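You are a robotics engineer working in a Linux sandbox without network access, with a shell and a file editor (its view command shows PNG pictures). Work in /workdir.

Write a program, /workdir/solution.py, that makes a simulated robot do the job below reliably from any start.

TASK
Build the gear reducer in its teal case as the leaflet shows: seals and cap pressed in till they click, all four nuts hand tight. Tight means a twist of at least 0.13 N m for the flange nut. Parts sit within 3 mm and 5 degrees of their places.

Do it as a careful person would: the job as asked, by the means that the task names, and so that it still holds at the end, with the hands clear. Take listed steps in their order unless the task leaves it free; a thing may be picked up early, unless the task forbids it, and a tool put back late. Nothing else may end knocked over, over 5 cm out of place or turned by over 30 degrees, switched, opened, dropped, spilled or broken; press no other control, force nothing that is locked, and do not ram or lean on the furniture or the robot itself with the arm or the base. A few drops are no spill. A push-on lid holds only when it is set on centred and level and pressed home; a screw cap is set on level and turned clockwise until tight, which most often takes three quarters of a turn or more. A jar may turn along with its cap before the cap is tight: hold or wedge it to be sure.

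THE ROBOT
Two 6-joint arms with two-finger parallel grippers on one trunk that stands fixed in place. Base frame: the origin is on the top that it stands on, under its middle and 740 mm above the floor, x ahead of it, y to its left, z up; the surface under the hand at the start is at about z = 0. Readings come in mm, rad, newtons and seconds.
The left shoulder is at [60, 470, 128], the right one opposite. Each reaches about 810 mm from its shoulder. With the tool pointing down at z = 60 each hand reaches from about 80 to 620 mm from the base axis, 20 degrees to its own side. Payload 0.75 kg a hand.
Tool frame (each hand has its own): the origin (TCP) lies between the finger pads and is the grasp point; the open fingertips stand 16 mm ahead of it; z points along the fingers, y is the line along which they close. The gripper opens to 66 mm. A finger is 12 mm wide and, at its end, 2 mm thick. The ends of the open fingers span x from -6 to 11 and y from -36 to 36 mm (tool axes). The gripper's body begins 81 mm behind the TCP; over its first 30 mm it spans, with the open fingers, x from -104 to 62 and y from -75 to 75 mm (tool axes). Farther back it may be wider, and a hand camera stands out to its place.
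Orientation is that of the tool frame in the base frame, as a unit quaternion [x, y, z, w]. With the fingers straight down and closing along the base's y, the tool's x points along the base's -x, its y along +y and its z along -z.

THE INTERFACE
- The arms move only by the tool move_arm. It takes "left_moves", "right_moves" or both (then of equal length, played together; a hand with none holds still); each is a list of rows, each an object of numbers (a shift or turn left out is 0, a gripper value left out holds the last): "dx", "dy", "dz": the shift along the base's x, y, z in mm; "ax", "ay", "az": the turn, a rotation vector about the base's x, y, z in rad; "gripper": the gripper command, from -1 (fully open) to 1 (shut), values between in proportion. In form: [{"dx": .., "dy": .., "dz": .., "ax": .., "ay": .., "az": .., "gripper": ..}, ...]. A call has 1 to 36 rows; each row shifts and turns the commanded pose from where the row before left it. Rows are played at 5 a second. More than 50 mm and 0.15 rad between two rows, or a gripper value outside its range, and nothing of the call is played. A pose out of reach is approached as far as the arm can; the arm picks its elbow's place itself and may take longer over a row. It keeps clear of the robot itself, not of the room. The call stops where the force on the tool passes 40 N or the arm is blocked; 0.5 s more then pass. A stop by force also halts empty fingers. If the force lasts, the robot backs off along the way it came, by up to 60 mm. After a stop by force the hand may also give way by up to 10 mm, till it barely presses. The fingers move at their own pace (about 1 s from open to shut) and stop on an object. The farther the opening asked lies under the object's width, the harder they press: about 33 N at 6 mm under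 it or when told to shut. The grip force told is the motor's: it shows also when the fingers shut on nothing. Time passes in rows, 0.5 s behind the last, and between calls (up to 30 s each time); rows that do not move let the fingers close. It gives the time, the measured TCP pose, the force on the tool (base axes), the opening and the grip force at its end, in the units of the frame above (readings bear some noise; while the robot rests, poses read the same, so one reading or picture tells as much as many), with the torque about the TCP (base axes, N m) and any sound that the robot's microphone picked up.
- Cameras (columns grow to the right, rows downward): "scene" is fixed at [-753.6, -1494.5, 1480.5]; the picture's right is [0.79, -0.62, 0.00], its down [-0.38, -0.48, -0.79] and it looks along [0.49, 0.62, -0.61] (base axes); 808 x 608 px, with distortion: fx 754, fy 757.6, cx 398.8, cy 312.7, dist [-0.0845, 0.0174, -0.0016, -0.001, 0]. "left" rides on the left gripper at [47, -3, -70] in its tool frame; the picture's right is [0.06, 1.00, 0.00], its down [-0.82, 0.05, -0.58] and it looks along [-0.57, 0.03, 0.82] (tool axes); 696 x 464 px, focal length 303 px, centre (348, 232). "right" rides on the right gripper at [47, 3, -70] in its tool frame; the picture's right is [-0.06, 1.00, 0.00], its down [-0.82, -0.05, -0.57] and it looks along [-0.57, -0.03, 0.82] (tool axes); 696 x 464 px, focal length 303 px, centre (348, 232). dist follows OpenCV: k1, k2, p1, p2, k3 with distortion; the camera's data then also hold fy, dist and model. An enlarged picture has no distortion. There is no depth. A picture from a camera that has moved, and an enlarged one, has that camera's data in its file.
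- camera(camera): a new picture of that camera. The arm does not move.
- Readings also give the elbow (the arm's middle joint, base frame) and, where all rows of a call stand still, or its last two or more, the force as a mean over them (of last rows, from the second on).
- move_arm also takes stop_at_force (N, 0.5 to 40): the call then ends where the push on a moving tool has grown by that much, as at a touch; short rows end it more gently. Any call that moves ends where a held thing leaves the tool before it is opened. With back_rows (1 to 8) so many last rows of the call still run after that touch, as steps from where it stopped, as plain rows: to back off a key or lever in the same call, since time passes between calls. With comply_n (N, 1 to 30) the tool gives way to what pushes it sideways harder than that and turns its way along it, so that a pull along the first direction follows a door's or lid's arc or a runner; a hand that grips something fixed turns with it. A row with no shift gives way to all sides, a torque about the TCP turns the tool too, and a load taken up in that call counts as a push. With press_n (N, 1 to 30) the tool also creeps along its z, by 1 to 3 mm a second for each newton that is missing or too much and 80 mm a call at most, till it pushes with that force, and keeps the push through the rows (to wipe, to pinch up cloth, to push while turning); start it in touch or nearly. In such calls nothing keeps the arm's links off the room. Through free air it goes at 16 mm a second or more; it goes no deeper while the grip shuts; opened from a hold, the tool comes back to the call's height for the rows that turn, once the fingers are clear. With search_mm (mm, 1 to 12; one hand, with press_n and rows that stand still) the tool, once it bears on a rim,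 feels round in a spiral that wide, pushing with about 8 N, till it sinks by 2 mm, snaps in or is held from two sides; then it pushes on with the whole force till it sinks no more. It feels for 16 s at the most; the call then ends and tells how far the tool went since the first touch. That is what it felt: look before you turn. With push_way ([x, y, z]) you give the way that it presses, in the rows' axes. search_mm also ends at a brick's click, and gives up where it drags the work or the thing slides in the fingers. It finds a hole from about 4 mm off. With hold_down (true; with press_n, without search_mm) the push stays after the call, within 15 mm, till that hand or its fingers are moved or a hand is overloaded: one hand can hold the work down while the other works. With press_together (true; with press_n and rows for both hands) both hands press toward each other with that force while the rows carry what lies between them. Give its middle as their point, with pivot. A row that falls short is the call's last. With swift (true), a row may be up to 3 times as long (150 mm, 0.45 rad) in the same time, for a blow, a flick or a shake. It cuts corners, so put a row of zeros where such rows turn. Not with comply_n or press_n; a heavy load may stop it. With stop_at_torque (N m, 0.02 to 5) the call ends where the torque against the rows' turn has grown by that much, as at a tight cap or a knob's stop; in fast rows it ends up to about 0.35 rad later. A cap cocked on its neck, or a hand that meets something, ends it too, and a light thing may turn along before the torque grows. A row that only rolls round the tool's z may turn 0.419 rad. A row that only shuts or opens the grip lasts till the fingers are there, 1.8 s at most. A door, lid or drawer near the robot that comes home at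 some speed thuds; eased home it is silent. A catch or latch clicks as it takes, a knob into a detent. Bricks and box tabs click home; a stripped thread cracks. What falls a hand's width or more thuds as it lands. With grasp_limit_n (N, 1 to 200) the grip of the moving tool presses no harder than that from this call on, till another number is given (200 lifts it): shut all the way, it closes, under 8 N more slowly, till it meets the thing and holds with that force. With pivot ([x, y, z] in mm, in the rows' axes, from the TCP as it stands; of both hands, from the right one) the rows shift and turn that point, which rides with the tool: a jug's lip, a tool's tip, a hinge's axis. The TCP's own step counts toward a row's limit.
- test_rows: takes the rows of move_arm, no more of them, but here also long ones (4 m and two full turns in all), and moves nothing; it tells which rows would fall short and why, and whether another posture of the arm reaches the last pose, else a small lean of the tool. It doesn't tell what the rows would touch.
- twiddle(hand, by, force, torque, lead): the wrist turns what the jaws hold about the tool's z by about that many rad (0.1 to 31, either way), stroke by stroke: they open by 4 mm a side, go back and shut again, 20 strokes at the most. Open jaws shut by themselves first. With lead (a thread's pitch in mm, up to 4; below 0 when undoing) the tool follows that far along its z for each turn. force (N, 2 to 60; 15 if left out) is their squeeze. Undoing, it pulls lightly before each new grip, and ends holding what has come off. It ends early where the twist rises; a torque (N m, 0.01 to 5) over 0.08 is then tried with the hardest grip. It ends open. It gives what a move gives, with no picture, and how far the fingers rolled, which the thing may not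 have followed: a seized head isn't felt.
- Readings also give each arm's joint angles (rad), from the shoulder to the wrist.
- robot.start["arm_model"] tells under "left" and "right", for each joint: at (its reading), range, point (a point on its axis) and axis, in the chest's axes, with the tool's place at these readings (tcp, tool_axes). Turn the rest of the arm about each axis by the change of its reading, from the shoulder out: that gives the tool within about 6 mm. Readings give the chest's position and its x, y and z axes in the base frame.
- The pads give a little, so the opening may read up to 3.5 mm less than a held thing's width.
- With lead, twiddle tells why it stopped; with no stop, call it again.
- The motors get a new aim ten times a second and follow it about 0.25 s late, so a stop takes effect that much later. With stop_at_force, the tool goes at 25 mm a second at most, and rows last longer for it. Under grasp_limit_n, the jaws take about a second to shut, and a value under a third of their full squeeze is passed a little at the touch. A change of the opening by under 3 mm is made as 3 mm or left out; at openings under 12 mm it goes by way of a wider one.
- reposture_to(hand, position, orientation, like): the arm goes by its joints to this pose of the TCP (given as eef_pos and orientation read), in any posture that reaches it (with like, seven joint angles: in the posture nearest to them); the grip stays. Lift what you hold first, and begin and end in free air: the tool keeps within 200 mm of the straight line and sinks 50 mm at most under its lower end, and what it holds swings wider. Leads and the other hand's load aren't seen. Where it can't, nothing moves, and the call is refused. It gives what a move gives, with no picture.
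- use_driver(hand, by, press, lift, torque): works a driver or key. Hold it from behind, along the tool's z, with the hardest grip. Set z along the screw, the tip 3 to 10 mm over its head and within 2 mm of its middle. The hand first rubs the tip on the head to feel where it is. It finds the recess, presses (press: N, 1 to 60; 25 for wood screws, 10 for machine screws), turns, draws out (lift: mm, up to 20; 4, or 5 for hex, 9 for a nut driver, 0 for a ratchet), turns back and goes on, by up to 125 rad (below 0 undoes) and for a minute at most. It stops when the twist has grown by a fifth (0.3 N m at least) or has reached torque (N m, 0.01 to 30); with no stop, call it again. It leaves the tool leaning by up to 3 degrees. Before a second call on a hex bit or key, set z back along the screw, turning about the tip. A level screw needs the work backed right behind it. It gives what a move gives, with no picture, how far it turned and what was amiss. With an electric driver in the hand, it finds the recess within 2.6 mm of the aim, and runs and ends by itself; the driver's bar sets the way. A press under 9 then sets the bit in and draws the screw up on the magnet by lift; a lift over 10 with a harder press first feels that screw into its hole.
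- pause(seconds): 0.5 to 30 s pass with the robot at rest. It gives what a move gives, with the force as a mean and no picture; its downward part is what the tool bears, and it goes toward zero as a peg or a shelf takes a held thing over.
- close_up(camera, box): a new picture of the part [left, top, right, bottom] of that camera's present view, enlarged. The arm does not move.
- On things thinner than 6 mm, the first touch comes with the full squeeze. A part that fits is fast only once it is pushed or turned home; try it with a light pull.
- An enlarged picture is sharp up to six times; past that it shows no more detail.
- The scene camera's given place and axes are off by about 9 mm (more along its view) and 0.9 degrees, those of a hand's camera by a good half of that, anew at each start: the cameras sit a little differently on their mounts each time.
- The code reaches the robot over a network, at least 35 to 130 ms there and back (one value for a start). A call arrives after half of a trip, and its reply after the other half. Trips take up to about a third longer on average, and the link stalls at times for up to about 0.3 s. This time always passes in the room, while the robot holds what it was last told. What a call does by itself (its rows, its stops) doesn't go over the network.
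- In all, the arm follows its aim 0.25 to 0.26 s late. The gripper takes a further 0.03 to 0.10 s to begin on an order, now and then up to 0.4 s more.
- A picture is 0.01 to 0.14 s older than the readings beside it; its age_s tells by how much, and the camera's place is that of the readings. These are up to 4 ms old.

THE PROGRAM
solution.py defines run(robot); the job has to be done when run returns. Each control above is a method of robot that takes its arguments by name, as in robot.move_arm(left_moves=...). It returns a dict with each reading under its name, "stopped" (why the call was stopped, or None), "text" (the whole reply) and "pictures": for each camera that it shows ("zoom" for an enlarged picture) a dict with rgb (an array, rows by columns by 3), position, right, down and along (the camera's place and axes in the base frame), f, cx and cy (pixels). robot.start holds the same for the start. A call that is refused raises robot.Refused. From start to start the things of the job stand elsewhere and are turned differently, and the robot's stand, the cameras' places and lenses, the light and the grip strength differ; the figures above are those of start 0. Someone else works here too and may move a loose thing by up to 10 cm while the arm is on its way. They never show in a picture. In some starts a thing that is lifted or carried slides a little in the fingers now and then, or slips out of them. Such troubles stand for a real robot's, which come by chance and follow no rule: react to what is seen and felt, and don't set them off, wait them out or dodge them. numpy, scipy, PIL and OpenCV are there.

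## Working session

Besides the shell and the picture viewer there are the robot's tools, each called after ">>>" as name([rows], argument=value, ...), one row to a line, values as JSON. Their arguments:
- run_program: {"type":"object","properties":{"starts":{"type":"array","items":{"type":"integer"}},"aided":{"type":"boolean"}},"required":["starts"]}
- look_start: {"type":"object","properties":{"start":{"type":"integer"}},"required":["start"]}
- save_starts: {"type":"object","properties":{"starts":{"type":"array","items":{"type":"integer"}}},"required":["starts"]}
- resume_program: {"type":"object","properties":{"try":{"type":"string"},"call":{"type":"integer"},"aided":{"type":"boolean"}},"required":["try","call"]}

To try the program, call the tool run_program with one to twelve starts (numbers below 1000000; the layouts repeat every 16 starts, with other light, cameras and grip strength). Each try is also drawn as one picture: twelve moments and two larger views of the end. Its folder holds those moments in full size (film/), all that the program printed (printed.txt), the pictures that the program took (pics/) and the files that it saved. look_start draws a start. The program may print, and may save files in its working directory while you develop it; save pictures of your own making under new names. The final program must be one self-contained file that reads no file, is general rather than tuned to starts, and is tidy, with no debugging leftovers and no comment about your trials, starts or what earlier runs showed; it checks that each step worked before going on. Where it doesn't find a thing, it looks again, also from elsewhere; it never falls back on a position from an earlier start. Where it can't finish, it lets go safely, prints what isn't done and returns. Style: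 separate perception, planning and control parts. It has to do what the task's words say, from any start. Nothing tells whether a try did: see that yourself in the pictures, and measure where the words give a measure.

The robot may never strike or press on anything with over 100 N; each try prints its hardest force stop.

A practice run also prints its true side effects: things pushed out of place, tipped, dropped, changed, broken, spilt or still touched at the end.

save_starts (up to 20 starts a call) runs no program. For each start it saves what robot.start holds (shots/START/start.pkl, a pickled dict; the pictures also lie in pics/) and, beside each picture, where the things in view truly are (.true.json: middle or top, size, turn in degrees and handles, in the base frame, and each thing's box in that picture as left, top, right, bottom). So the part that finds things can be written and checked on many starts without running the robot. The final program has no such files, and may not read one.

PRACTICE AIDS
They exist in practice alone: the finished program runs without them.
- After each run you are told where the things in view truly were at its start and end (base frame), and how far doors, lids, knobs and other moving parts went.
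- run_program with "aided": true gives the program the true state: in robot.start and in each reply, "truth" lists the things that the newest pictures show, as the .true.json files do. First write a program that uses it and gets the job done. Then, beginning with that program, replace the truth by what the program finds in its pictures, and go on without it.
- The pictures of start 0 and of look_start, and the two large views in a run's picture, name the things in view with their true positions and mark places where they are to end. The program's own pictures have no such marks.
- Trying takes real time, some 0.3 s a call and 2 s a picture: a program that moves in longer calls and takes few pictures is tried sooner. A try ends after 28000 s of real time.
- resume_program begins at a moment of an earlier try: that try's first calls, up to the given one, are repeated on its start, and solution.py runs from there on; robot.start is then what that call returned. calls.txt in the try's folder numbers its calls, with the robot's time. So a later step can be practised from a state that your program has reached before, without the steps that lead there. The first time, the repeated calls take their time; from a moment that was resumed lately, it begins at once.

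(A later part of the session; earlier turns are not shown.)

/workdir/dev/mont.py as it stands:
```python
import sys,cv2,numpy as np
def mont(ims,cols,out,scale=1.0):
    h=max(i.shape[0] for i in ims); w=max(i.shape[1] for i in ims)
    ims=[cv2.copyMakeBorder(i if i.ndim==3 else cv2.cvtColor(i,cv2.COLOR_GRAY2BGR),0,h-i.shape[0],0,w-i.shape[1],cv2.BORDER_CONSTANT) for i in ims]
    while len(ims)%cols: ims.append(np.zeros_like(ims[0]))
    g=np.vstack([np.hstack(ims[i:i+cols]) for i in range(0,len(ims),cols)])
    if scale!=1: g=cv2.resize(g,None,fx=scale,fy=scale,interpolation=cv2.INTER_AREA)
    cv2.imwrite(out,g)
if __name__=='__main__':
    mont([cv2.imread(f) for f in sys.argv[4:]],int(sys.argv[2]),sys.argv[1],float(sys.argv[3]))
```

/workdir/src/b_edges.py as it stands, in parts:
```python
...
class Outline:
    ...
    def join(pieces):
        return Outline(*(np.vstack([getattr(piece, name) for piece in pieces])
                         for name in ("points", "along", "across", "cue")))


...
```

```bash
cd /workdir; cat src/e_vision.py | sed -n 1,200p
```

```text
# ======================================================================================
# PERCEPTION: pictures and edge fitting
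# ======================================================================================


class View:
    """A picture with its camera. 'read' is the camera's pose as read, 'pose' the best estimate."""

    def __init__(self, picture, side=None, tool_read=None, opening=None):
        self.side, self.tool_read, self.tool, self.opening = side, tool_read, tool_read, opening
        self.rgb = picture["rgb"]
        self.f, self.centre = picture["f"], np.array([picture["cx"], picture["cy"]], float)
        axes = np.array([picture["right"], picture["down"], picture["along"]], float).T
        self.read = pose(picture["position"], Rotation.from_matrix(axes).as_matrix())
        self.pose = self.read
        logs = np.log(cv2.GaussianBlur(self.rgb.astype(np.float32), (0, 0), 0.7) + 12)
        self.cues = logs @ np.float32([[1 / 3, 1, 0], [1 / 3, -1, 1], [1 / 3, 0, -1]])
        self.hidden = np.zeros(self.rgb.shape[:2], np.uint8)

    @property
    def eye(self):
        return self.pose[:3, 3]

    def depth(self, points):
        return (points - self.eye) @ self.pose[:3, 2]

    def project(self, points):
        local = (np.asarray(points, float) - self.eye) @ self.pose[:3, :3]
        return local[..., :2] / np.maximum(local[..., 2:], 1.0) * self.f + self.centre

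    def ray(self, pixels):
        flat = (np.asarray(pixels, float) - self.centre) / self.f
        return np.concatenate([flat, np.ones(flat.shape[:-1] + (1,))], -1) @ self.pose[:3, :3].T

    def on_level(self, pixels, z):
        rays = self.ray(pixels)
        return self.eye + rays * (z - self.eye[2]) / np.minimum(rays[..., 2:], -1e-3)

    def sample(self, pixels, image=None):
        pixels = np.asarray(pixels, np.float32)
        flat = pixels.reshape(-1, 2)
        padded = np.pad(flat, ((0, -len(flat) % 1024 + 1024), (0, 0))).reshape(-1, 1024, 2)
        image = self.cues if image is None else image
        values = cv2.remap(image, padded, None, cv2.INTER_LINEAR, borderMode=cv2.BORDER_REPLICATE)
        return values.reshape((-1,) + image.shape[2:])[:len(flat)].reshape(pixels.shape[:-1] + image.shape[2:])

    def shows(self, pixels, hidden=None):
        height, width = self.hidden.shape
        inside = ((pixels > 3) & (pixels < (width - 4, height - 4))).all(-1)
        return inside & (self.sample(pixels, self.hidden if hidden is None else hidden) == 0)

    def hide(self, points, margin=3):
        """Marks the hull of these points as covered by something near."""
        points = points[self.depth(points) > 5]
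        if len(points) > 2:
            hull = cv2.convexHull(np.clip(self.project(points), -20000, 20000).astype(np.int32))
            cv2.fillPoly(self.hidden, [hull], 255)
            cv2.polylines(self.hidden, [hull], True, 255, 2 * margin + 1)

    def normals(self, outline):
        """Pixels of an outline's points and the outward directions across it in the picture."""
        pixels = self.project(outline.points)
        along = unit(self.project(outline.points + 0.1 * outline.along) - pixels)
        normals = along[:, ::-1] * (1, -1)
        outward = self.project(outline.points + 0.1 * outline.across) - pixels
        return pixels, normals * np.where((outward * normals).sum(1) < 0, -1, 1)[:, None]


def side_by_side(left, right):
    """Two neighbouring enlargements as one picture of even exposure."""
    gain = np.median((left["rgb"][:, -1] + 1.0) / (right["rgb"][:, 0] + 1.0), axis=0)
    return dict(left, rgb=np.hstack([left["rgb"], np.clip(right["rgb"] * gain, 0, 255).astype(np.uint8)]))


def edge_strength(change, cue):
    """How strongly colour changes look like the edges that their cues describe."""
    vague = ~cue.any(-1)
    size = np.sqrt(((change * np.float32([0.7, 1.5, 1.5])) ** 2).sum(-1))
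    return np.where(vague, size, (change * cue).sum(-1))


def find_edges(view, outline, reach, faint):
    """Looks across an outline for its edges. Gives pixels, normals, offsets and which were found."""
    pixels, normals = view.normals(outline)
    pitch = max(0.5, reach / 14)
    gap = max(1, int(round(1.0 / pitch)))
    offsets = np.arange(-np.ceil(reach / pitch) - gap, np.ceil(reach / pitch) + gap + 1) * pitch
    across = pixels[:, None] + offsets[None, :, None] * normals[:, None]
    sideways = normals[:, None, ::-1] * (1.2, -1.2)
    strips = sum(view.sample(across + k * sideways) for k in (-1, 0, 1)) / 3
    strength = edge_strength(strips[:, 2 * gap:] - strips[:, :-2 * gap], outline.cue[:, None])
    offsets = offsets[gap:-gap]
    peak = np.zeros(strength.shape, bool)
    peak[:, 1:-1] = (strength[:, 1:-1] >= strength[:, 2:]) & (strength[:, 1:-1] > strength[:, :-2])
    merit = np.sqrt(np.maximum(strength, 0)) * peak * (1 - 0.4 * (offsets / reach) ** 2)
    rows, best = np.arange(len(outline)), np.clip(merit.argmax(1), 1, len(offsets) - 2)
    before, at, after = (strength[rows, best + k] for k in (-1, 0, 1))
    fine = np.clip(0.5 * (before - after) / np.minimum(before - 2 * at + after, -1e-6), -1, 1)
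    found = peak[rows, best] & (at > faint)
    return pixels, normals, offsets[best] + fine * pitch, found


@dataclass
class Fit:
    """A shape's pose in a picture, what the picture tells of it and how well the edges agree."""
    pose: np.ndarray
    information: np.ndarray
    matched: int
    share: float

    def spread(self, prior):
        return np.linalg.inv(self.information + np.linalg.inv(prior))


def seen_outline(view, shape, frame):
    outline = shape(carry(inverse(frame), view.eye)).placed(frame)
    return outline[view.shows(view.project(outline.points)) & (view.depth(outline.points) > 10)]


def fit_shape(views, shape, guess, prior, reaches, start=None, faint=0.06):
    """Fits a shape (its outline as a function of the eye) to pictures. Reaches are in mm."""
    views = views if isinstance(views, list) else [views]
    frame, stiffness = guess if start is None else start, np.linalg.inv(prior)
    information, matched, total = np.zeros((6, 6)), 0, 0
    for reach in reaches:
        slopes, misses, grains, total = [], [], [], 0
        for view in views:
            outline = seen_outline(view, shape, frame)
            if len(outline) < 4:
                continue
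            scale = view.f / np.median(view.depth(outline.points))
            window = max(2.0, reach * scale)
            pixels, normals, offsets, found = find_edges(view, outline, window, faint)
            points, flat = outline.points[found], (pixels[found] - view.centre) / view.f
            gradient = np.c_[normals[found], -(normals[found] * flat).sum(1)] @ view.pose[:3, :3].T
            gradient *= view.f / view.depth(points)[:, None]
            slopes.append(np.c_[gradient, np.cross(points - frame[:3, 3], gradient)])
            misses.append(offsets[found])
            grains.append(np.tile([max(0.6, 0.12 * scale), window], (found.sum(), 1)))
            total += len(outline)
        if not total:
            return Fit(frame, np.zeros((6, 6)), 0, 0.0)
        slopes, misses, (grain, window) = np.vstack(slopes), np.concatenate(misses), np.vstack(grains).T
        pull, step = difference(guess, frame), np.zeros(6)
        for shrink in (0.7, 0.5, 0.35, 0.25, 0.2, 0.2):
            width = np.maximum(grain, window * shrink)
            weights = 1 / (1 + ((misses - slopes @ step) / width) ** 2) ** 2 / (2.5 * width) ** 2
            information = slopes.T @ (slopes * weights[:, None])
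            step = np.linalg.solve(information + stiffness, slopes.T @ (weights * misses) + stiffness @ pull)
        matched = int((abs(misses - slopes @ step) < 1.6 * grain).sum())
        frame = nudged(frame, step)
    return Fit(frame, information, matched, matched / total)


def edge_score(view, outline, pixels, normals, gap):
    """The mean edge strength along outlines drawn at these pixels (any leading axes)."""
    smooth = cv2.GaussianBlur(view.cues, (0, 0), 0.6 * gap)
    change = view.sample(pixels + gap * normals, smooth) - view.sample(pixels - gap * normals, smooth)
    return (np.clip(edge_strength(change, outline.cue), -0.3, 0.3) * view.shows(pixels)).mean(-1)


def mark_scores(view, mark, frames):
    """How sharply all the edges of a small mark show, for each of its possible poses."""
    gap = float(np.clip(0.3 * view.f / view.depth(frames[0][:3, 3]), 1, 2))
    pixels, normals = (np.array(column) for column in zip(*(view.normals(mark.placed(frame)) for frame in frames)))
    sharp = cv2.GaussianBlur(view.cues, (0, 0), 0.5 * gap) - cv2.GaussianBlur(view.cues, (0, 0), 3 * gap)
    change = view.sample(pixels + gap * normals, sharp) - view.sample(pixels - gap * normals, sharp)
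    strength = np.minimum(edge_strength(change, mark.cue), 0.5) * view.shows(pixels)
    return np.exp(np.log(strength + 0.01).mean(-1))


def best_shifts(view, shape, frame, reach, pitch, count=1):
    """Slides a shape sideways to the line of sight, and gives the poses at which its edges match best."""
    outline = seen_outline(view, shape, frame)
    if len(outline) < 8:
        return [frame]
    outline = outline[::max(1, len(outline) // 150)]
    depth = np.median(view.depth(outline.points))
    scale = view.f / depth
    pixels, normals = view.normals(outline)
    steps = np.arange(-reach, reach + 0.1, pitch) * scale
    grid = np.stack(np.meshgrid(steps, steps), -1)
    score = edge_score(view, outline, pixels + grid[:, :, None], normals, max(1.0, 0.8 * pitch * scale))
    score = np.where(score >= cv2.dilate(score.astype(np.float32), np.ones((5, 5))) - 1e-6, score, -1)
    order = np.argsort(-score.ravel())[:count]
    return [shifted(frame, view.pose[:3, :2] @ shift / scale) for shift in grid.reshape(-1, 2)[order]]
```

```bash
cd /workdir; for s in 16 18 19 22 29; do echo "== $s  max squeeze R/L: $(grep -h right_gripper_force runs/043_start$s/replies.txt | sort -k2 -n | tail -1 | cut -d' ' -f2) $(grep -h left_gripper_force runs/043_start$s/replies.txt | sort -k2 -n | tail -1| cut -d' ' -f2)"; sed 's/\[/ /g; s/\]/ /g' runs/043_start$s/notes.txt | awk '$5=="strokes"{printf "\n %s %s/%s: ",$6,$7,$8} $5=="twist"{printf "(%s %s %s) ",$7,$10,$12} $5=="nut"&&$6=="width"{printf "w%s ",$7} $5=="turned"&&$NF=="True"{printf "turned %s z %s",$6,$9}'; echo; done; python - <<'E'
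import re,glob,collections,numpy as np
S=collections.defaultdict(list);F=collections.defaultdict(list)
for f in glob.glob('/workdir/runs/04[0-3]_*/notes.txt'):
    step=None;last=None
    for l in open(f):
        m=re.search(r'CHECKPOINT (.*) \d+$',l)
        if m: step=re.sub(r' \d$','',m[1]);last=None
        m=re.search(r'go (\S+) \[.*?\] \[(.*?)\] \[(.*?)\]',l)
        if m: last=(float(m[2].split()[2]),float(m[3].split()[2]))
        m=re.search(r'INSPECT .* (\d\.\d+) \d+ \[(.*)\]',l)
        if m:
            v=np.array(m[2].split(),float)
            S[step].append('%.2f:%.1f/%.1f/%.0f'%(float(m[1]),np.hypot(*v[:2]),v[2],np.hypot(*v[3:5])))
            if last: F[step].append('%.1f(%.0f)'%last); last=None
for k in S: print(k,'| final',' '.join(F[k][:12]),'\n     ',' '.join(S[k][:15]))
E
```

```text
== 16  max squeeze R/L: 30.9 30.7

 right 0./120.: w20.3 (0.012 0.2 16.1) (0.039 0.34 16.1) turned 38.3 z 22.64
 right 8./60.: w19.9 (0.014 0.17 16.1) (0.044 0.28 16.4) (0.086 0.38 16.4) (0.118 0.38 16.4) (0.157 0.4 16.4) turned 38.0 z 21.36
 left 0./120.: (0.007 0.25 16.4) (0.041 0.34 16.4) turned 37.9 z 20.96
 left 10./30.: w20.6 w20.6 w20.3 w20.3 w0.0 
== 18  max squeeze R/L: 33.7 33.7

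 right 0./120.: (0.01 0.19 16.1) (0.037 0.3 16.4) (0.077 0.34 16.4) (0.119 0.4 16.4) turned 38.0 z 20.37
 right 0./120.: (0.008 0.09 16.1) (0.035 0.29 16.1) (0.07 0.36 16.4) (0.109 0.45 16.4) turned 38.0 z 20.99
 right 0./120.: (0.014 0.38 16.4) turned 0.3 z 21.86
 left 0./120.: (0.008 0.15 16.1) (0.037 0.27 16.1) turned 38.3 z 19.61
 left 2./60.: (0.011 0.1 16.1) (0.043 0.27 16.1) (0.074 0.31 16.1) turned 37.9 z 20.93
== 19  max squeeze R/L: 31.0 30.7

 right 0./120.: w20.4 (0.016 0.23 16.3) (0.046 0.32 16.3) turned 38.5 z 21.76
 right 8./60.: w19.7 w20.2 (0.005 0.18 16.3) (0.036 0.25 16.3) (0.074 0.32 16.3) (0.112 0.37 16.3) turned 38.3 z 20.29
 left 0./120.: w20.4 (0.002 0.18 16.3) (0.037 0.37 16.3) turned 38.4 z 19.86
 left 10./30.: w20.2 w20.2 (0.014 0.23 16.3) (0.042 0.36 16.3) turned 38.1 z 23.58
== 22  max squeeze R/L: 32.7 32.7

 right 0./120.: w20.2 (0.008 0.24 16.2) (0.042 0.32 16.4) (0.085 0.32 16.4) (0.122 0.4 16.6) turned 38.0 z 20.17
 right 0./120.: (0.011 0.14 16.2) (0.037 0.26 16.4) (0.078 0.36 16.4) (0.111 0.41 16.4) turned 38.2 z 21.39
 left 0./120.: (0.012 0.21 16.2) (0.047 0.34 16.4) turned 38.4 z 20.63
 left 0./120.: (0.017 0.22 16.4) (0.046 0.35 16.4) turned 38.0 z 20.08
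== 29  max squeeze R/L: 33.7 33.9

 right 0./120.: (0.007 0.06 16.1) (0.038 0.24 16.1) (0.069 0.32 16.3) turned 37.8 z 19.91
 right 0./120.: (0.012 0.27 16.1) (0.047 0.36 16.3) (0.08 0.36 16.3) (0.126 0.43 16.3) turned 38.1 z 20.52
 left 0./120.: (0.008 0.16 16.1) (0.049 0.29 16.1) (0.084 0.37 16.1) turned 38.1 z 19.45
 left 0./120.: w20.2 (0.006 0.15 16.3) (0.04 0.3 16.3) turned 38.2 z 20.91
large bearing in the case | final 3.4(3) 0.6(1) 3.4(2) 4.0(0) 3.5(2) 3.8(2) 3.9(1) 3.5(3) 4.2(0) 4.0(4) 
      0.77:0.3/-0.5/1 0.77:0.4/-1.1/2 0.77:0.4/-0.6/2 0.71:0.3/-0.5/1 0.77:0.5/-1.1/1 0.77:0.3/-0.4/1 0.78:0.5/-1.5/1 0.79:0.4/-0.8/1 0.75:0.9/2.2/6 0.73:0.2/-0.3/2 0.79:0.4/-1.0/1
layshaft's bearing in the case | final 2.8(1) 1.6(2) 2.7(1) 3.2(1) 3.1(2) 3.2(2) 3.0(2) 2.9(3) 3.5(6) 3.0(1) 
      0.77:0.5/-1.3/0 0.85:0.4/-1.3/1 0.79:0.4/-1.6/0 0.78:0.4/-0.9/1 0.71:0.5/-0.7/2 0.81:0.4/-1.7/0 0.85:1.5/1.3/13 0.81:0.4/-1.1/1 0.72:0.2/-0.5/2 0.82:0.4/-1.3/1 0.71:0.4/-1.1/1
pinion's bearing in the case | final 3.9(3) 1.4(9) 2.6(10) 3.5(2) 2.5(0) 1.9(9) 0.9(5) 3.8(1) 2.8(1) 2.7(2) 2.7(1) 3.6(1) 
      0.73:0.3/-0.8/2 0.19:1.7/7.6/3 0.40:0.1/0.4/2 0.88:0.2/-0.9/1 0.84:3.6/3.0/19 0.71:0.4/-0.6/2 0.67:0.5/-2.6/2 0.90:0.3/-1.5/0 0.85:1.6/0.8/15 0.69:0.2/-1.0/2 0.81:2.7/1.2/16 0.71:0.3/-1.1/3 0.81:2.1/0.5/16 0.76:0.2/-1.2/2 0.84:3.2/1.3/17
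hollow shaft | final -0.3(10) 1.1(-2) 0.2(-1) -0.3(-1) 0.3(-2) 2.9(-1) -0.3(9) -0.1(-2) 0.4(-2) 
      0.90:0.3/1.4/0 0.95:0.9/1.2/0 0.89:0.5/1.0/0 0.91:0.4/1.3/0 0.94:0.7/1.3/0 0.90:0.7/1.1/0 0.92:0.6/1.0/0 0.92:0.7/1.1/0 0.92:0.6/1.3/0
wheel | final 1.1(-5) 1.7(10) 1.4(11) 2.1(-1) 0.8(5) 0.1(2) 1.1(6) 1.9(3) 1.2(-2) 1.2(5) 4.4(-5) 1.3(3) 
      0.57:0.7/1.7/1 0.55:0.6/2.6/1 0.54:0.4/2.5/0 0.57:0.4/2.7/0 0.59:0.5/2.8/1 0.56:0.3/2.7/0 0.56:0.5/2.8/0 0.58:0.2/2.7/1 0.56:0.4/2.9/1 0.84:0.8/4.0/0 0.61:0.7/1.7/0 0.55:0.7/2.8/1 0.55:0.7/2.5/0 0.75:1.6/4.4/1 0.58:0.4/1.9/1
sleeve | final 0.1(1) -1.0(9) 2.1(2) 2.3(-0) 0.6(2) 2.6(2) 1.5(1) 
      0.45:4.3/3.7/17 0.75:0.5/1.0/1 0.90:0.5/-1.4/1 0.85:0.6/-2.3/0 0.78:0.4/-1.2/2 0.91:0.4/-1.4/0 0.88:0.6/-1.2/1 0.89:0.4/-1.4/0
layshaft | final 0.4(-2) 5.7(12) 0.3(-2) -2.3(6) 0.0(-2) 8.0(12) 0.6(-4) 7.0(13) -2.0(5) 
      0.66:0.2/-1.1/0 0.59:0.0/3.8/11 0.64:0.2/-1.3/0 0.60:0.4/-0.9/1 0.62:0.4/-0.4/0 0.58:1.7/1.2/11 0.70:0.5/-1.5/0 0.24:4.0/5.2/10 0.28:1.8/5.9/10 0.36:4.2/7.8/10 0.72:0.2/-0.7/0
input pinion | final -0.8(-1) 0.5(-3) 0.1(-4) 0.4(-2) -1.2(4) -1.0(-1) 
      0.78:0.5/0.3/0 0.78:0.2/0.6/0 0.71:0.2/0.7/0 0.83:0.4/0.6/0 0.86:0.1/0.3/0 0.86:0.3/-0.2/0
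gasket | final 34.1(1) 34.1(1) 36.2(0) 36.1(1) 33.5(1) 36.6(1) 
      0.65:0.3/0.7/0 0.72:0.7/0.7/0 0.79:0.5/0.3/0 0.81:0.2/0.3/0 0.85:0.4/-0.1/0 0.81:1.0/-0.1/0
cover | final -1.1(5) 0.6(-3) -0.9(-2) -1.0(-2) -1.1(-3) 0.9(-2) 
      0.63:0.4/0.2/0 0.71:0.5/0.1/0 0.73:0.8/-0.0/1 0.73:0.8/0.2/0 0.68:0.2/-0.0/0 0.72:0.6/-0.0/0
large bearing in the cover | final 13.5(5) 13.1(13) 12.2(-2) 11.7(8) 12.2(2) 12.9(1) 
      0.66:2.9/8.1/6 0.68:0.6/0.4/1 0.90:0.4/9.9/3 0.73:0.7/0.3/1 0.83:0.2/10.6/2 0.70:0.5/0.3/1 0.79:0.5/10.0/2 0.66:0.6/0.1/1 0.80:0.5/10.4/3 0.70:0.6/0.4/2 0.73:0.4/10.5/2 0.69:0.5/0.4/2
layshaft's bearing in the cover | final 11.5(5) 12.6(6) 12.7(3) 12.3(3) 11.3(3) 11.9(1) 
      0.76:1.9/3.5/11 0.74:0.6/-0.3/1 0.75:0.7/-1.8/2 0.73:0.7/4.7/8 0.75:0.7/-0.3/1 0.79:1.6/6.0/11 0.73:0.4/0.9/1 0.71:0.5/0.1/0 0.71:0.5/-0.3/0
pinion's bearing in the cover | final 11.2(1) 14.1(4) 14.7(3) 14.7(5) 14.5(1) 
      0.78:0.5/8.2/2 0.76:0.3/-1.1/2 0.70:0.4/-1.7/2 0.69:0.4/-1.6/1 0.68:0.3/-1.5/2 0.66:0.2/-1.6/2
small seal | final 3.7(11) 3.6(-2) 0.8(1) 2.2(1) 3.7(2) 
      0.78:0.5/2.9/0 0.80:0.3/4.2/0 0.80:0.2/3.0/1 0.82:0.6/3.9/0 0.73:0.3/3.2/5
cap | final 4.2(1) 5.7(1) 4.8(9) 3.9(1) 5.7(2) 
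      0.78:0.2/2.5/6 0.88:0.2/3.5/1 0.71:0.3/3.2/6 0.74:0.1/2.6/6 0.90:0.6/3.8/1
large seal | final 0.7(7) 2.2(11) 2.4(2) 3.6(7) 5.3(18) 
      0.68:0.8/5.0/4 0.78:0.8/4.1/4 0.66:0.5/3.8/7 0.70:0.7/4.9/4 0.69:0.5/4.7/4
nut | final 9.2(13) 9.5(3) 11.0(8) 9.4(6) 9.1(1) 9.9(17) 8.5(4) 8.4(3) 8.7(8) 10.8(17) 9.6(8) 14.1(13) 
      0.65:0.4/7.3/4 0.73:0.5/-0.3/2 0.59:2.6/13.9/1 0.71:3.2/13.8/1 0.69:1.1/3.4/9 0.71:1.9/2.0/5 0.76:0.3/9.8/0 0.82:0.4/-1.2/3 0.64:0.2/9.6/1 0.70:0.2/0.5/3 0.71:0.7/8.9/3 0.89:0.3/-0.9/4 0.63:1.8/14.3/1 0.69:1.7/3.3/5 0.72:1.3/1.9/5
```

```bash
cd /workdir; rm -f pics/a.png; python dev/show.py 043_start22 283,284,339,340 2 0.9; cat dev/lib.py | head -50; sed -n 1,112p src/b_edges.py | grep -v '^$' | head -100
```

```text
4
import sys,pickle,time,glob,json; sys.path.insert(0,'/workdir/dev')
for f in sorted(glob.glob('/workdir/src/*.py')): exec(compile(open(f).read(),f,'exec'))
from mont import mont
np.set_printoptions(precision=2,suppress=True,linewidth=200)
def draw(v,shape,F,col=(0,255,255),im=None,k=1):
    if im is None: im=cv2.resize(v.rgb[...,::-1],None,fx=k,fy=k,interpolation=cv2.INTER_CUBIC)
    for u in v.project(seen_outline(v,shape,F).points): cv2.circle(im,tuple((((u+.5)*k-.5)*16).astype(int)),14,col,-1,cv2.LINE_AA,4)
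    return im
def oldview(e):
    h=e['hand']; r=e['r']
    return View(e['pic'],h,pose(r[h+'_eef_pos'],Rotation.from_quat(r[h+'_orientation']).as_matrix()),r[h+'_gripper_width'])
def deg(d): return np.r_[d[:3],np.degrees(d[3:])]
def note(*a): print(*a)
def load_views(d,sel=None):
    out=[]
    with open(f'/workdir/runs/{d}/views.pkl','rb') as f:
        while True:
            try: e=pickle.load(f)
            except EOFError: break
            if sel and not sel(e): continue
            R=e['read']; v=View(dict(rgb=cv2.imdecode(e['jpg'],1),f=e['f'],cx=e['centre'][0],cy=e['centre'][1],position=R[:3,3],right=R[:3,0],down=R[:3,1],along=R[:3,2]),e['side'],e['tool_read'],e['opening'])
            v.pose,v.tool,v.e=e['pose'],e['tool'],e
            for c in finger_hulls(v.opening): v.hide(carry(v.tool,c),int(v.f/60))
            out.append(v)
    return out
def load_cal(d):
    s=pickle.load(open('/workdir/shots/0/start.pkl','rb'))
    C=Calibration({h:Kinematics(s['arm_model'][h],np.array([0,0,128.])) for h in SIDES}); C.state,C.covariance,C.rough_case=pickle.load(open(f'/workdir/runs/{d}/cal.pkl','rb')); return C
def label(im,t):
    im=np.ascontiguousarray(im); cv2.putText(im,str(t),(5,20),0,.7,(255,0,255),2); return im
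NAMES={'small ball bearing':SMALL_BEARING,'large ball bearing':LARGE_BEARING,'small oil seal':SMALL_SEAL,'large oil seal':LARGE_SEAL,'blind cap':CAP,'spacer sleeve':SLEEVE,'hollow output shaft':HOLLOW_SHAFT,'input pinion shaft':PINION,'layshaft gear':LAYSHAFT,'bronze output wheel':WHEEL,'green gasket':GASKET,'gear case cover':COVER,'flange nut':NUT}
def true_items(d):
    L=[]
    for (n,c),t in pickle.load(open(f'/workdir/runs/{d}/truth.pkl','rb')).items():
        p=NAMES.get(n)
        if p is None or any(i.part is p and length(i.t['centre'][:2]-np.array(c[:2]))<20 for i in L): continue
        F=pose([c[0],c[1],t['foot_top_z'][0]],turn(Z*rad(t['yaw']+(90 if p in (GASKET,COVER) else -90))))
        L.append(Item(p,F@pose([0,12*(p in (GASKET,COVER)),0]))); L[-1].t=t
    return L
def sweep_views(d):
    C=load_cal(d)
    if d.startswith('028'):
        T=load_views(d,lambda e:e['n']<=10 or 14<=e['n']<=25); V=[]
        for a,b in zip(T[::2],T[1::2]):
            R=a.read; v=View(side_by_side(dict(rgb=a.rgb,f=a.f,cx=a.centre[0],cy=a.centre[1],position=R[:3,3],right=R[:3,0],down=R[:3,1],along=R[:3,2]),dict(rgb=b.rgb)),a.side,a.tool_read,a.opening); v.e=a.e; V.append(v)
    else: V=load_views(d,lambda e:e['tag']=='round' and e['f']>500 and len(e['jpg'])>0 and e.get('wide'))
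    return C,[C.place(v) for v in V]
# ======================================================================================
# GEOMETRY: outlines
# ======================================================================================
# How the colour changes when an edge is crossed outward, as weights on log brightness,
# log red/green and log green/blue. ANY stands for a change of any kind.
BRIGHTER, DARKER = (1.0, 0, 0), (-1.0, 0, 0)
REDDER, LESS_RED = (0, 1.0, 0), (0, -1.0, 0)
WARMER, LESS_YELLOW = (0, 0.8, 1.2), (0, 0, -1.0)
ANY = (0, 0, 0)
@dataclass
class Outline:
    """Edge points of a shape with the edge's direction, the way across it and the colour change."""
    points: np.ndarray
    along: np.ndarray
    across: np.ndarray
    cue: np.ndarray
    def __getitem__(self, keep):
        return Outline(self.points[keep], self.along[keep], self.across[keep], self.cue[keep])
    def __len__(self):
        return len(self.points)
    def placed(self, frame):
        axes = frame[:3, :3].T
        return Outline(carry(frame, self.points), self.along @ axes, self.across @ axes, self.cue)
    def as_hole(self):
        return Outline(self.points, self.along, -self.across, self.cue)
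    def faces(self, eye, least=0.0):
        """Which points have their outward side turned to the eye."""
        return (unit(eye - self.points) * self.across).sum(1) > least
    def shaded(self, eye):
        """The edges of a top face: those that face the eye border on a dark side."""
        return Outline(self.points, self.along, self.across, np.where(self.faces(eye)[:, None], DARKER, self.cue))
    @staticmethod
    def join(pieces):
        return Outline(*(np.vstack([getattr(piece, name) for piece in pieces])
                         for name in ("points", "along", "across", "cue")))
def arc(radius, z, cue, count=40, centre=(0, 0), span=(0, 2 * np.pi)):
    outward = radial(span[0] + (np.arange(count) + 0.5) / count * (span[1] - span[0]))
    return Outline(np.r_[centre, z] + radius * outward, np.cross(Z, outward), outward, np.tile(cue, (count, 1)))
def segment(start, end, across, cue, count):
    start, end = np.asarray(start, float), np.asarray(end, float)
    points = start + ((np.arange(count) + 0.5) / count)[:, None] * (end - start)
    return Outline(points, *(np.tile(row, (count, 1)).astype(float) for row in (unit(end - start), across, cue)))
def flanks(radius, low, high, eye, cue, count, centre=(0, 0)):
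    """The two lines that bound an upright cylinder as the eye sees it."""
    towards = eye[:2] - centre
    half = np.arccos(min(1.0, radius / length(towards)))
    lines = []
    for outward in radial(heading(towards) + np.array([half, -half])):
        foot = np.r_[centre, 0] + radius * outward
        lines.append(segment(foot + low * Z, foot + high * Z, outward, cue, count))
    return Outline.join(lines)[np.full(2 * count, half > 0.3)]
@dataclass
class Oval:
    """The hull of two circles on the y axis."""
    y_large: float
    r_large: float
    y_small: float
    r_small: float
    @property
    def taper(self):
        return np.arcsin((self.r_large - self.r_small) / (self.y_small - self.y_large))
    def grown(self, by):
        return Oval(self.y_large, self.r_large + by, self.y_small, self.r_small + by)
    def distance(self, points):
        """Signed distance from the oval, seen from above."""
        x, y = abs(points[..., 0]), points[..., 1]
        nearest = np.clip(y - x * np.tan(self.taper), self.y_large, self.y_small)
        return np.hypot(x, y - nearest) - self.r_large + (nearest - self.y_large) * np.sin(self.taper)
    def outline(self, z, cue, count=24):
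        taper = self.taper
        pieces = [arc(self.r_large, z, cue, 2 * count, (0, self.y_large), (np.pi - taper, 2 * np.pi + taper)),
                  arc(self.r_small, z, cue, 3 * count // 2, (0, self.y_small), (taper, np.pi - taper))]
        for outward in radial([taper, np.pi - taper]):
            pieces.append(segment([0, self.y_large, z] + self.r_large * outward,
                                  [0, self.y_small, z] + self.r_small * outward, outward, cue, count))
        return Outline.join(pieces)
def from_block(across, along):
    """The signed distance from a prism, given those from its side and from its ends."""
    return np.hypot(np.maximum(across, 0), np.maximum(along, 0)) + np.minimum(np.maximum(across, along), 0)
SIGHT_STEPS = np.cumsum(1.5 * 1.07 ** np.arange(27))
def in_sight(points, eye, solid):
    """Whether the lines from points to the eye miss a solid, given as a test on points."""
    return ~solid(points[:, None] + SIGHT_STEPS[:, None] * unit(eye - points)[:, None]).any(1)
```

View /workdir/pics/a.png

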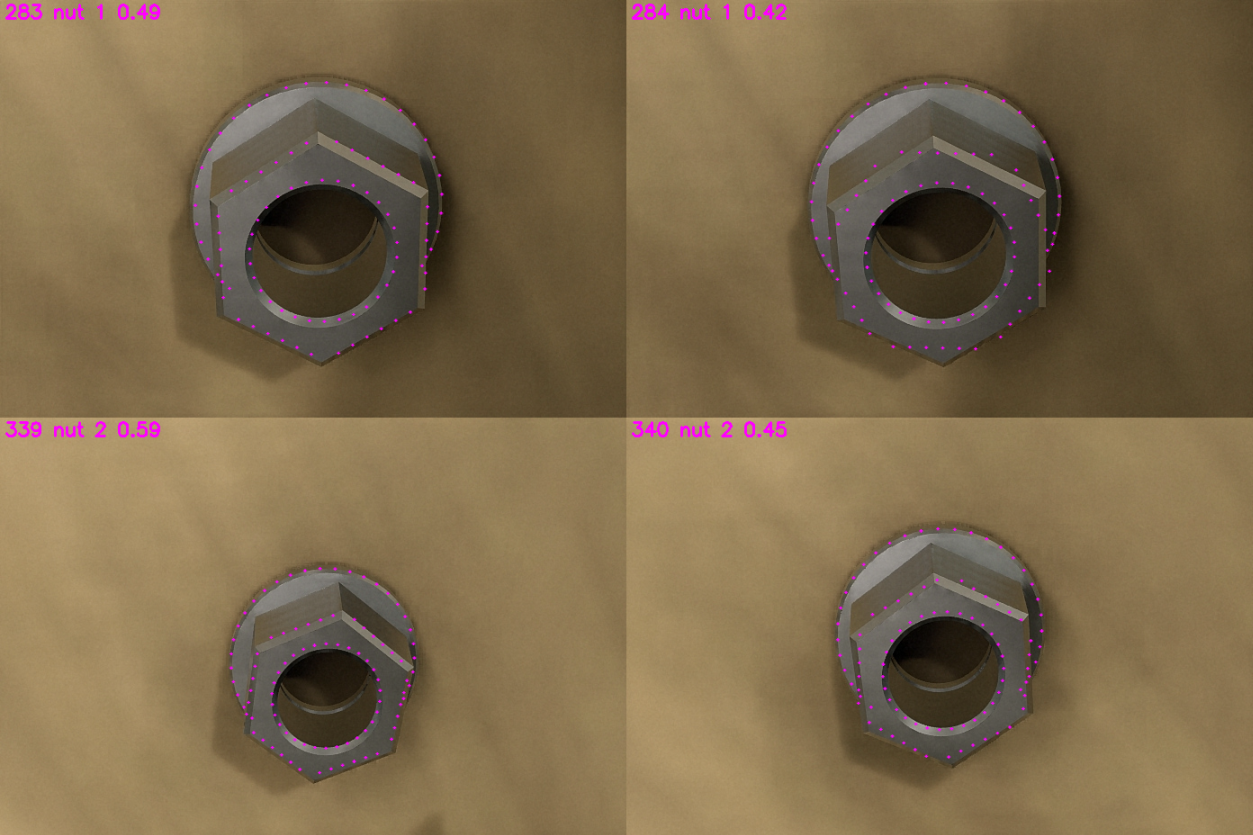

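```bash
cd /workdir; wc -l src/*; cat src/a_geometry.py src/b_edges.py src/c_arm.py
```

```text
   124 src/a_geometry.py
   112 src/b_edges.py
    60 src/c_arm.py
    68 src/d_shapes.py
   390 src/d_zparts.py
   188 src/e_vision.py
    83 src/f_calibration.py
   155 src/g_scene.py
   165 src/g_survey.py
   268 src/h_plan.py
   244 src/k_hand.py
   107 src/l_cell.py
   375 src/m_skills.py
   213 src/n_job.py
  2552 total
"""Builds the gear reducer with two soft arms and their hand cameras.

The file has four parts: geometry (frames and the shapes of the parts), perception (pictures to
poses), planning (grasps, reach and routes) and control (motions, skills and the leaflet's steps).
Lengths are in mm and angles in rad. Poses are 4 x 4 matrices.
"""
from dataclasses import dataclass, replace
from functools import cache
from itertools import islice

import cv2
import numpy as np
from scipy.spatial.transform import Rotation

# ======================================================================================
# GEOMETRY: frames
# ======================================================================================

X, Y, Z = np.eye(3)
TOOL_DOWN = np.diag([-1.0, 1.0, -1.0])
rad = np.radians


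def pose(position=(0, 0, 0), axes=np.eye(3)):
    matrix = np.eye(4)
    matrix[:3, :3], matrix[:3, 3] = axes, position
    return matrix


def turn(vector):
    return cv2.Rodrigues(np.asarray(vector, float))[0]


def turn_vector(axes):
    return Rotation.from_matrix(axes).as_rotvec()


def inverse(frame):
    return pose(-frame[:3, :3].T @ frame[:3, 3], frame[:3, :3].T)


def carry(frame, points):
    """Points given in a frame, expressed in its parent."""
    return np.asarray(points, float) @ frame[:3, :3].T + frame[:3, 3]


def nudged(frame, step):
    """A frame shifted by step[:3] and turned about its own origin by step[3:] (parent's axes)."""
    return pose(frame[:3, 3] + step[:3], turn(step[3:]) @ frame[:3, :3])


def difference(goal, frame):
    """The step that nudges a frame onto the goal."""
    return np.r_[goal[:3, 3] - frame[:3, 3], turn_vector(goal[:3, :3] @ frame[:3, :3].T)]


def shifted(frame, shift):
    return pose(frame[:3, 3] + shift, frame[:3, :3])


def raised(frame, height):
    return shifted(frame, height * Z)


def spun(frame, angle):
    """A frame turned about its own z."""
    return frame @ pose(axes=turn(angle * Z))


def turned_about(frame, point, vector):
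    """A frame turned by a rotation vector about a point of its parent."""
    return pose(point + turn(vector) @ (frame[:3, 3] - point), turn(vector) @ frame[:3, :3])


def length(vector):
    return float(np.linalg.norm(vector))


def unit(vectors):
    vectors = np.asarray(vectors, float)
    return vectors / np.maximum(np.linalg.norm(vectors, axis=-1, keepdims=True), 1e-12)


def turn_between(a, b):
    """The shortest turn that takes direction a to direction b."""
    axis = np.cross(unit(a), unit(b))
    return turn(unit(axis) * np.arctan2(length(axis), unit(a) @ unit(b)))


def lean_of(frame):
    """The angle between a frame's z and the vertical."""
    return float(np.arccos(np.clip(frame[2, 2], -1, 1)))


def heading(vector):
    return float(np.arctan2(vector[1], vector[0]))


def radial(angle):
    angle = np.asarray(angle, float)
    return np.stack([np.cos(angle), np.sin(angle), 0 * angle], -1)


def wrap(angle, period=2 * np.pi):
    return (angle + period / 2) % period - period / 2


def cross_matrix(v):
    return np.array([[0, -v[2], v[1]], [v[2], 0, -v[0]], [-v[1], v[0], 0]])


def spread(shift, tilt, lift=None, spin=None):
    """Covariance of a pose that is known to so many mm and degrees (sideways, upward; tilt, spin)."""
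    lift, spin = shift if lift is None else lift, tilt if spin is None else spin
    return np.diag(np.r_[shift, shift, lift, rad([tilt, tilt, spin])] ** 2)


def moved_origin(arm):
    """Maps a step about one point to the same motion about a point that lies 'arm' away."""
    matrix = np.eye(6)
    matrix[:3, 3:] = -cross_matrix(arm)
    return matrix



# ======================================================================================
# GEOMETRY: outlines
# ======================================================================================

# How the colour changes when an edge is crossed outward, as weights on log brightness,
# log red/green and log green/blue. ANY stands for a change of any kind.
BRIGHTER, DARKER = (1.0, 0, 0), (-1.0, 0, 0)
REDDER, LESS_RED = (0, 1.0, 0), (0, -1.0, 0)
WARMER, LESS_YELLOW = (0, 0.8, 1.2), (0, 0, -1.0)
ANY = (0, 0, 0)


@dataclass
class Outline:
    """Edge points of a shape with the edge's direction, the way across it and the colour change."""
    points: np.ndarray
    along: np.ndarray
    across: np.ndarray
    cue: np.ndarray

    def __getitem__(self, keep):
        return Outline(self.points[keep], self.along[keep], self.across[keep], self.cue[keep])

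    def __len__(self):
        return len(self.points)

    def placed(self, frame):
        axes = frame[:3, :3].T
        return Outline(carry(frame, self.points), self.along @ axes, self.across @ axes, self.cue)

    def as_hole(self):
        return Outline(self.points, self.along, -self.across, self.cue)

    def faces(self, eye, least=0.0):
        """Which points have their outward side turned to the eye."""
        return (unit(eye - self.points) * self.across).sum(1) > least

    def shaded(self, eye):
        """The edges of a top face: those that face the eye border on a dark side."""
        return Outline(self.points, self.along, self.across, np.where(self.faces(eye)[:, None], DARKER, self.cue))

    @staticmethod
    def join(pieces):
        return Outline(*(np.vstack([getattr(piece, name) for piece in pieces])
                         for name in ("points", "along", "across", "cue")))


def arc(radius, z, cue, count=40, centre=(0, 0), span=(0, 2 * np.pi)):
    outward = radial(span[0] + (np.arange(count) + 0.5) / count * (span[1] - span[0]))
    return Outline(np.r_[centre, z] + radius * outward, np.cross(Z, outward), outward, np.tile(cue, (count, 1)))


def segment(start, end, across, cue, count):
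    start, end = np.asarray(start, float), np.asarray(end, float)
    points = start + ((np.arange(count) + 0.5) / count)[:, None] * (end - start)
    return Outline(points, *(np.tile(row, (count, 1)).astype(float) for row in (unit(end - start), across, cue)))


def flanks(radius, low, high, eye, cue, count, centre=(0, 0)):
    """The two lines that bound an upright cylinder as the eye sees it."""
    towards = eye[:2] - centre
    half = np.arccos(min(1.0, radius / length(towards)))
    lines = []
    for outward in radial(heading(towards) + np.array([half, -half])):
        foot = np.r_[centre, 0] + radius * outward
        lines.append(segment(foot + low * Z, foot + high * Z, outward, cue, count))
    return Outline.join(lines)[np.full(2 * count, half > 0.3)]


@dataclass
class Oval:
    """The hull of two circles on the y axis."""
    y_large: float
    r_large: float
    y_small: float
    r_small: float

    @property
    def taper(self):
        return np.arcsin((self.r_large - self.r_small) / (self.y_small - self.y_large))

    def grown(self, by):
        return Oval(self.y_large, self.r_large + by, self.y_small, self.r_small + by)

    def distance(self, points):
        """Signed distance from the oval, seen from above."""
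        x, y = abs(points[..., 0]), points[..., 1]
        nearest = np.clip(y - x * np.tan(self.taper), self.y_large, self.y_small)
        return np.hypot(x, y - nearest) - self.r_large + (nearest - self.y_large) * np.sin(self.taper)

    def outline(self, z, cue, count=24):
        taper = self.taper
        pieces = [arc(self.r_large, z, cue, 2 * count, (0, self.y_large), (np.pi - taper, 2 * np.pi + taper)),
                  arc(self.r_small, z, cue, 3 * count // 2, (0, self.y_small), (taper, np.pi - taper))]
        for outward in radial([taper, np.pi - taper]):
            pieces.append(segment([0, self.y_large, z] + self.r_large * outward,
                                  [0, self.y_small, z] + self.r_small * outward, outward, cue, count))
        return Outline.join(pieces)


def from_block(across, along):
    """The signed distance from a prism, given those from its side and from its ends."""
    return np.hypot(np.maximum(across, 0), np.maximum(along, 0)) + np.minimum(np.maximum(across, along), 0)


SIGHT_STEPS = np.cumsum(1.5 * 1.07 ** np.arange(27))


def in_sight(points, eye, solid):
    """Whether the lines from points to the eye miss a solid, given as a test on points."""
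    return ~solid(points[:, None] + SIGHT_STEPS[:, None] * unit(eye - points)[:, None]).any(1)

# ======================================================================================
# GEOMETRY: the arm
# ======================================================================================

JOINTS = [0, 1, 3, 4, 5, 6]


class Kinematics:
    """An arm's joints: waist, shoulder, elbow, forearm roll, wrist pitch and wrist roll."""

    def __init__(self, model, chest):
        points, angles = np.array(model["point"]) + chest, model["at"]
        self.shoulder, elbow, wrist = points[1], points[3], points[5]
        upper = elbow - self.shoulder
        self.upper, self.fore, self.hand = length(upper), length(wrist - elbow), length(model["tcp"] + chest - wrist)
        self.crook = np.arctan2(upper @ radial(heading(wrist - self.shoulder)), upper[2]) - angles[1]
        self.low, self.high = np.array(model["range"])[JOINTS].T

    def chain(self, q):
        """The tool's pose, each joint's axis and a point on each axis."""
        waist = turn(q[0] * Z)
        forearm = waist @ turn((q[1] + q[2]) * Y)
        rolled = forearm @ turn(q[3] * Z)
        tool = rolled @ turn(q[4] * Y) @ turn(q[5] * Z)
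        elbow = self.shoulder + self.upper * waist @ [np.sin(q[1] + self.crook), 0, np.cos(q[1] + self.crook)]
        wrist = elbow + self.fore * forearm[:, 2]
        axes = np.array([Z, waist[:, 1], waist[:, 1], forearm[:, 2], rolled[:, 1], tool[:, 2]])
        points = np.array([self.shoulder, self.shoulder, elbow, wrist, wrist, wrist])
        return pose(wrist + self.hand * tool[:, 2], tool), axes, points

    def tool(self, q):
        return self.chain(q)[0]

    def jacobian(self, q):
        tool, axes, points = self.chain(q)
        return np.c_[np.cross(axes, tool[:3, 3] - points), axes].T

    def with_joints_held(self, q, held_at, held, point):
        """Joint angles that put a point of the tool where q puts it, while some joints stay behind."""
        slopes = np.diag([1, 1, 1, 25, 25, 25]) @ moved_origin(self.tool(q)[:3, :3] @ point) @ self.jacobian(q)
        step = np.where(held, held_at - q, 0)
        if not held.all():
            step[~held] = np.linalg.lstsq(slopes[:, ~held], -slopes @ step, rcond=None)[0]
        return q + step

    def stretch(self, tool):
        """How much of the arm's length a pose leaves unused."""
        return self.upper + self.fore - length(tool[:3, 3] - self.hand * tool[:3, 2] - self.shoulder)

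    def solve(self, tool):
        """Joint angles for a pose, elbow up. A pose too far away gives the arm at full stretch."""
        way = tool[:3, 3] - self.hand * tool[:3, 2] - self.shoulder
        span = min(length(way), self.upper + self.fore - 0.01)
        slope = np.arctan2(np.hypot(way[0], way[1]), way[2])
        upper = slope - np.arccos((span ** 2 + self.upper ** 2 - self.fore ** 2) / (2 * span * self.upper))
        fore = slope + np.arccos((span ** 2 + self.fore ** 2 - self.upper ** 2) / (2 * span * self.fore))
        rest = (turn(heading(way) * Z) @ turn(fore * Y)).T @ tool[:3, :3]
        return np.array([heading(way), upper - self.crook, fore - upper + self.crook, heading(rest[:, 2]),
                         np.arccos(np.clip(rest[2, 2], -1, 1)), np.arctan2(rest[2, 1], -rest[2, 0])])
```

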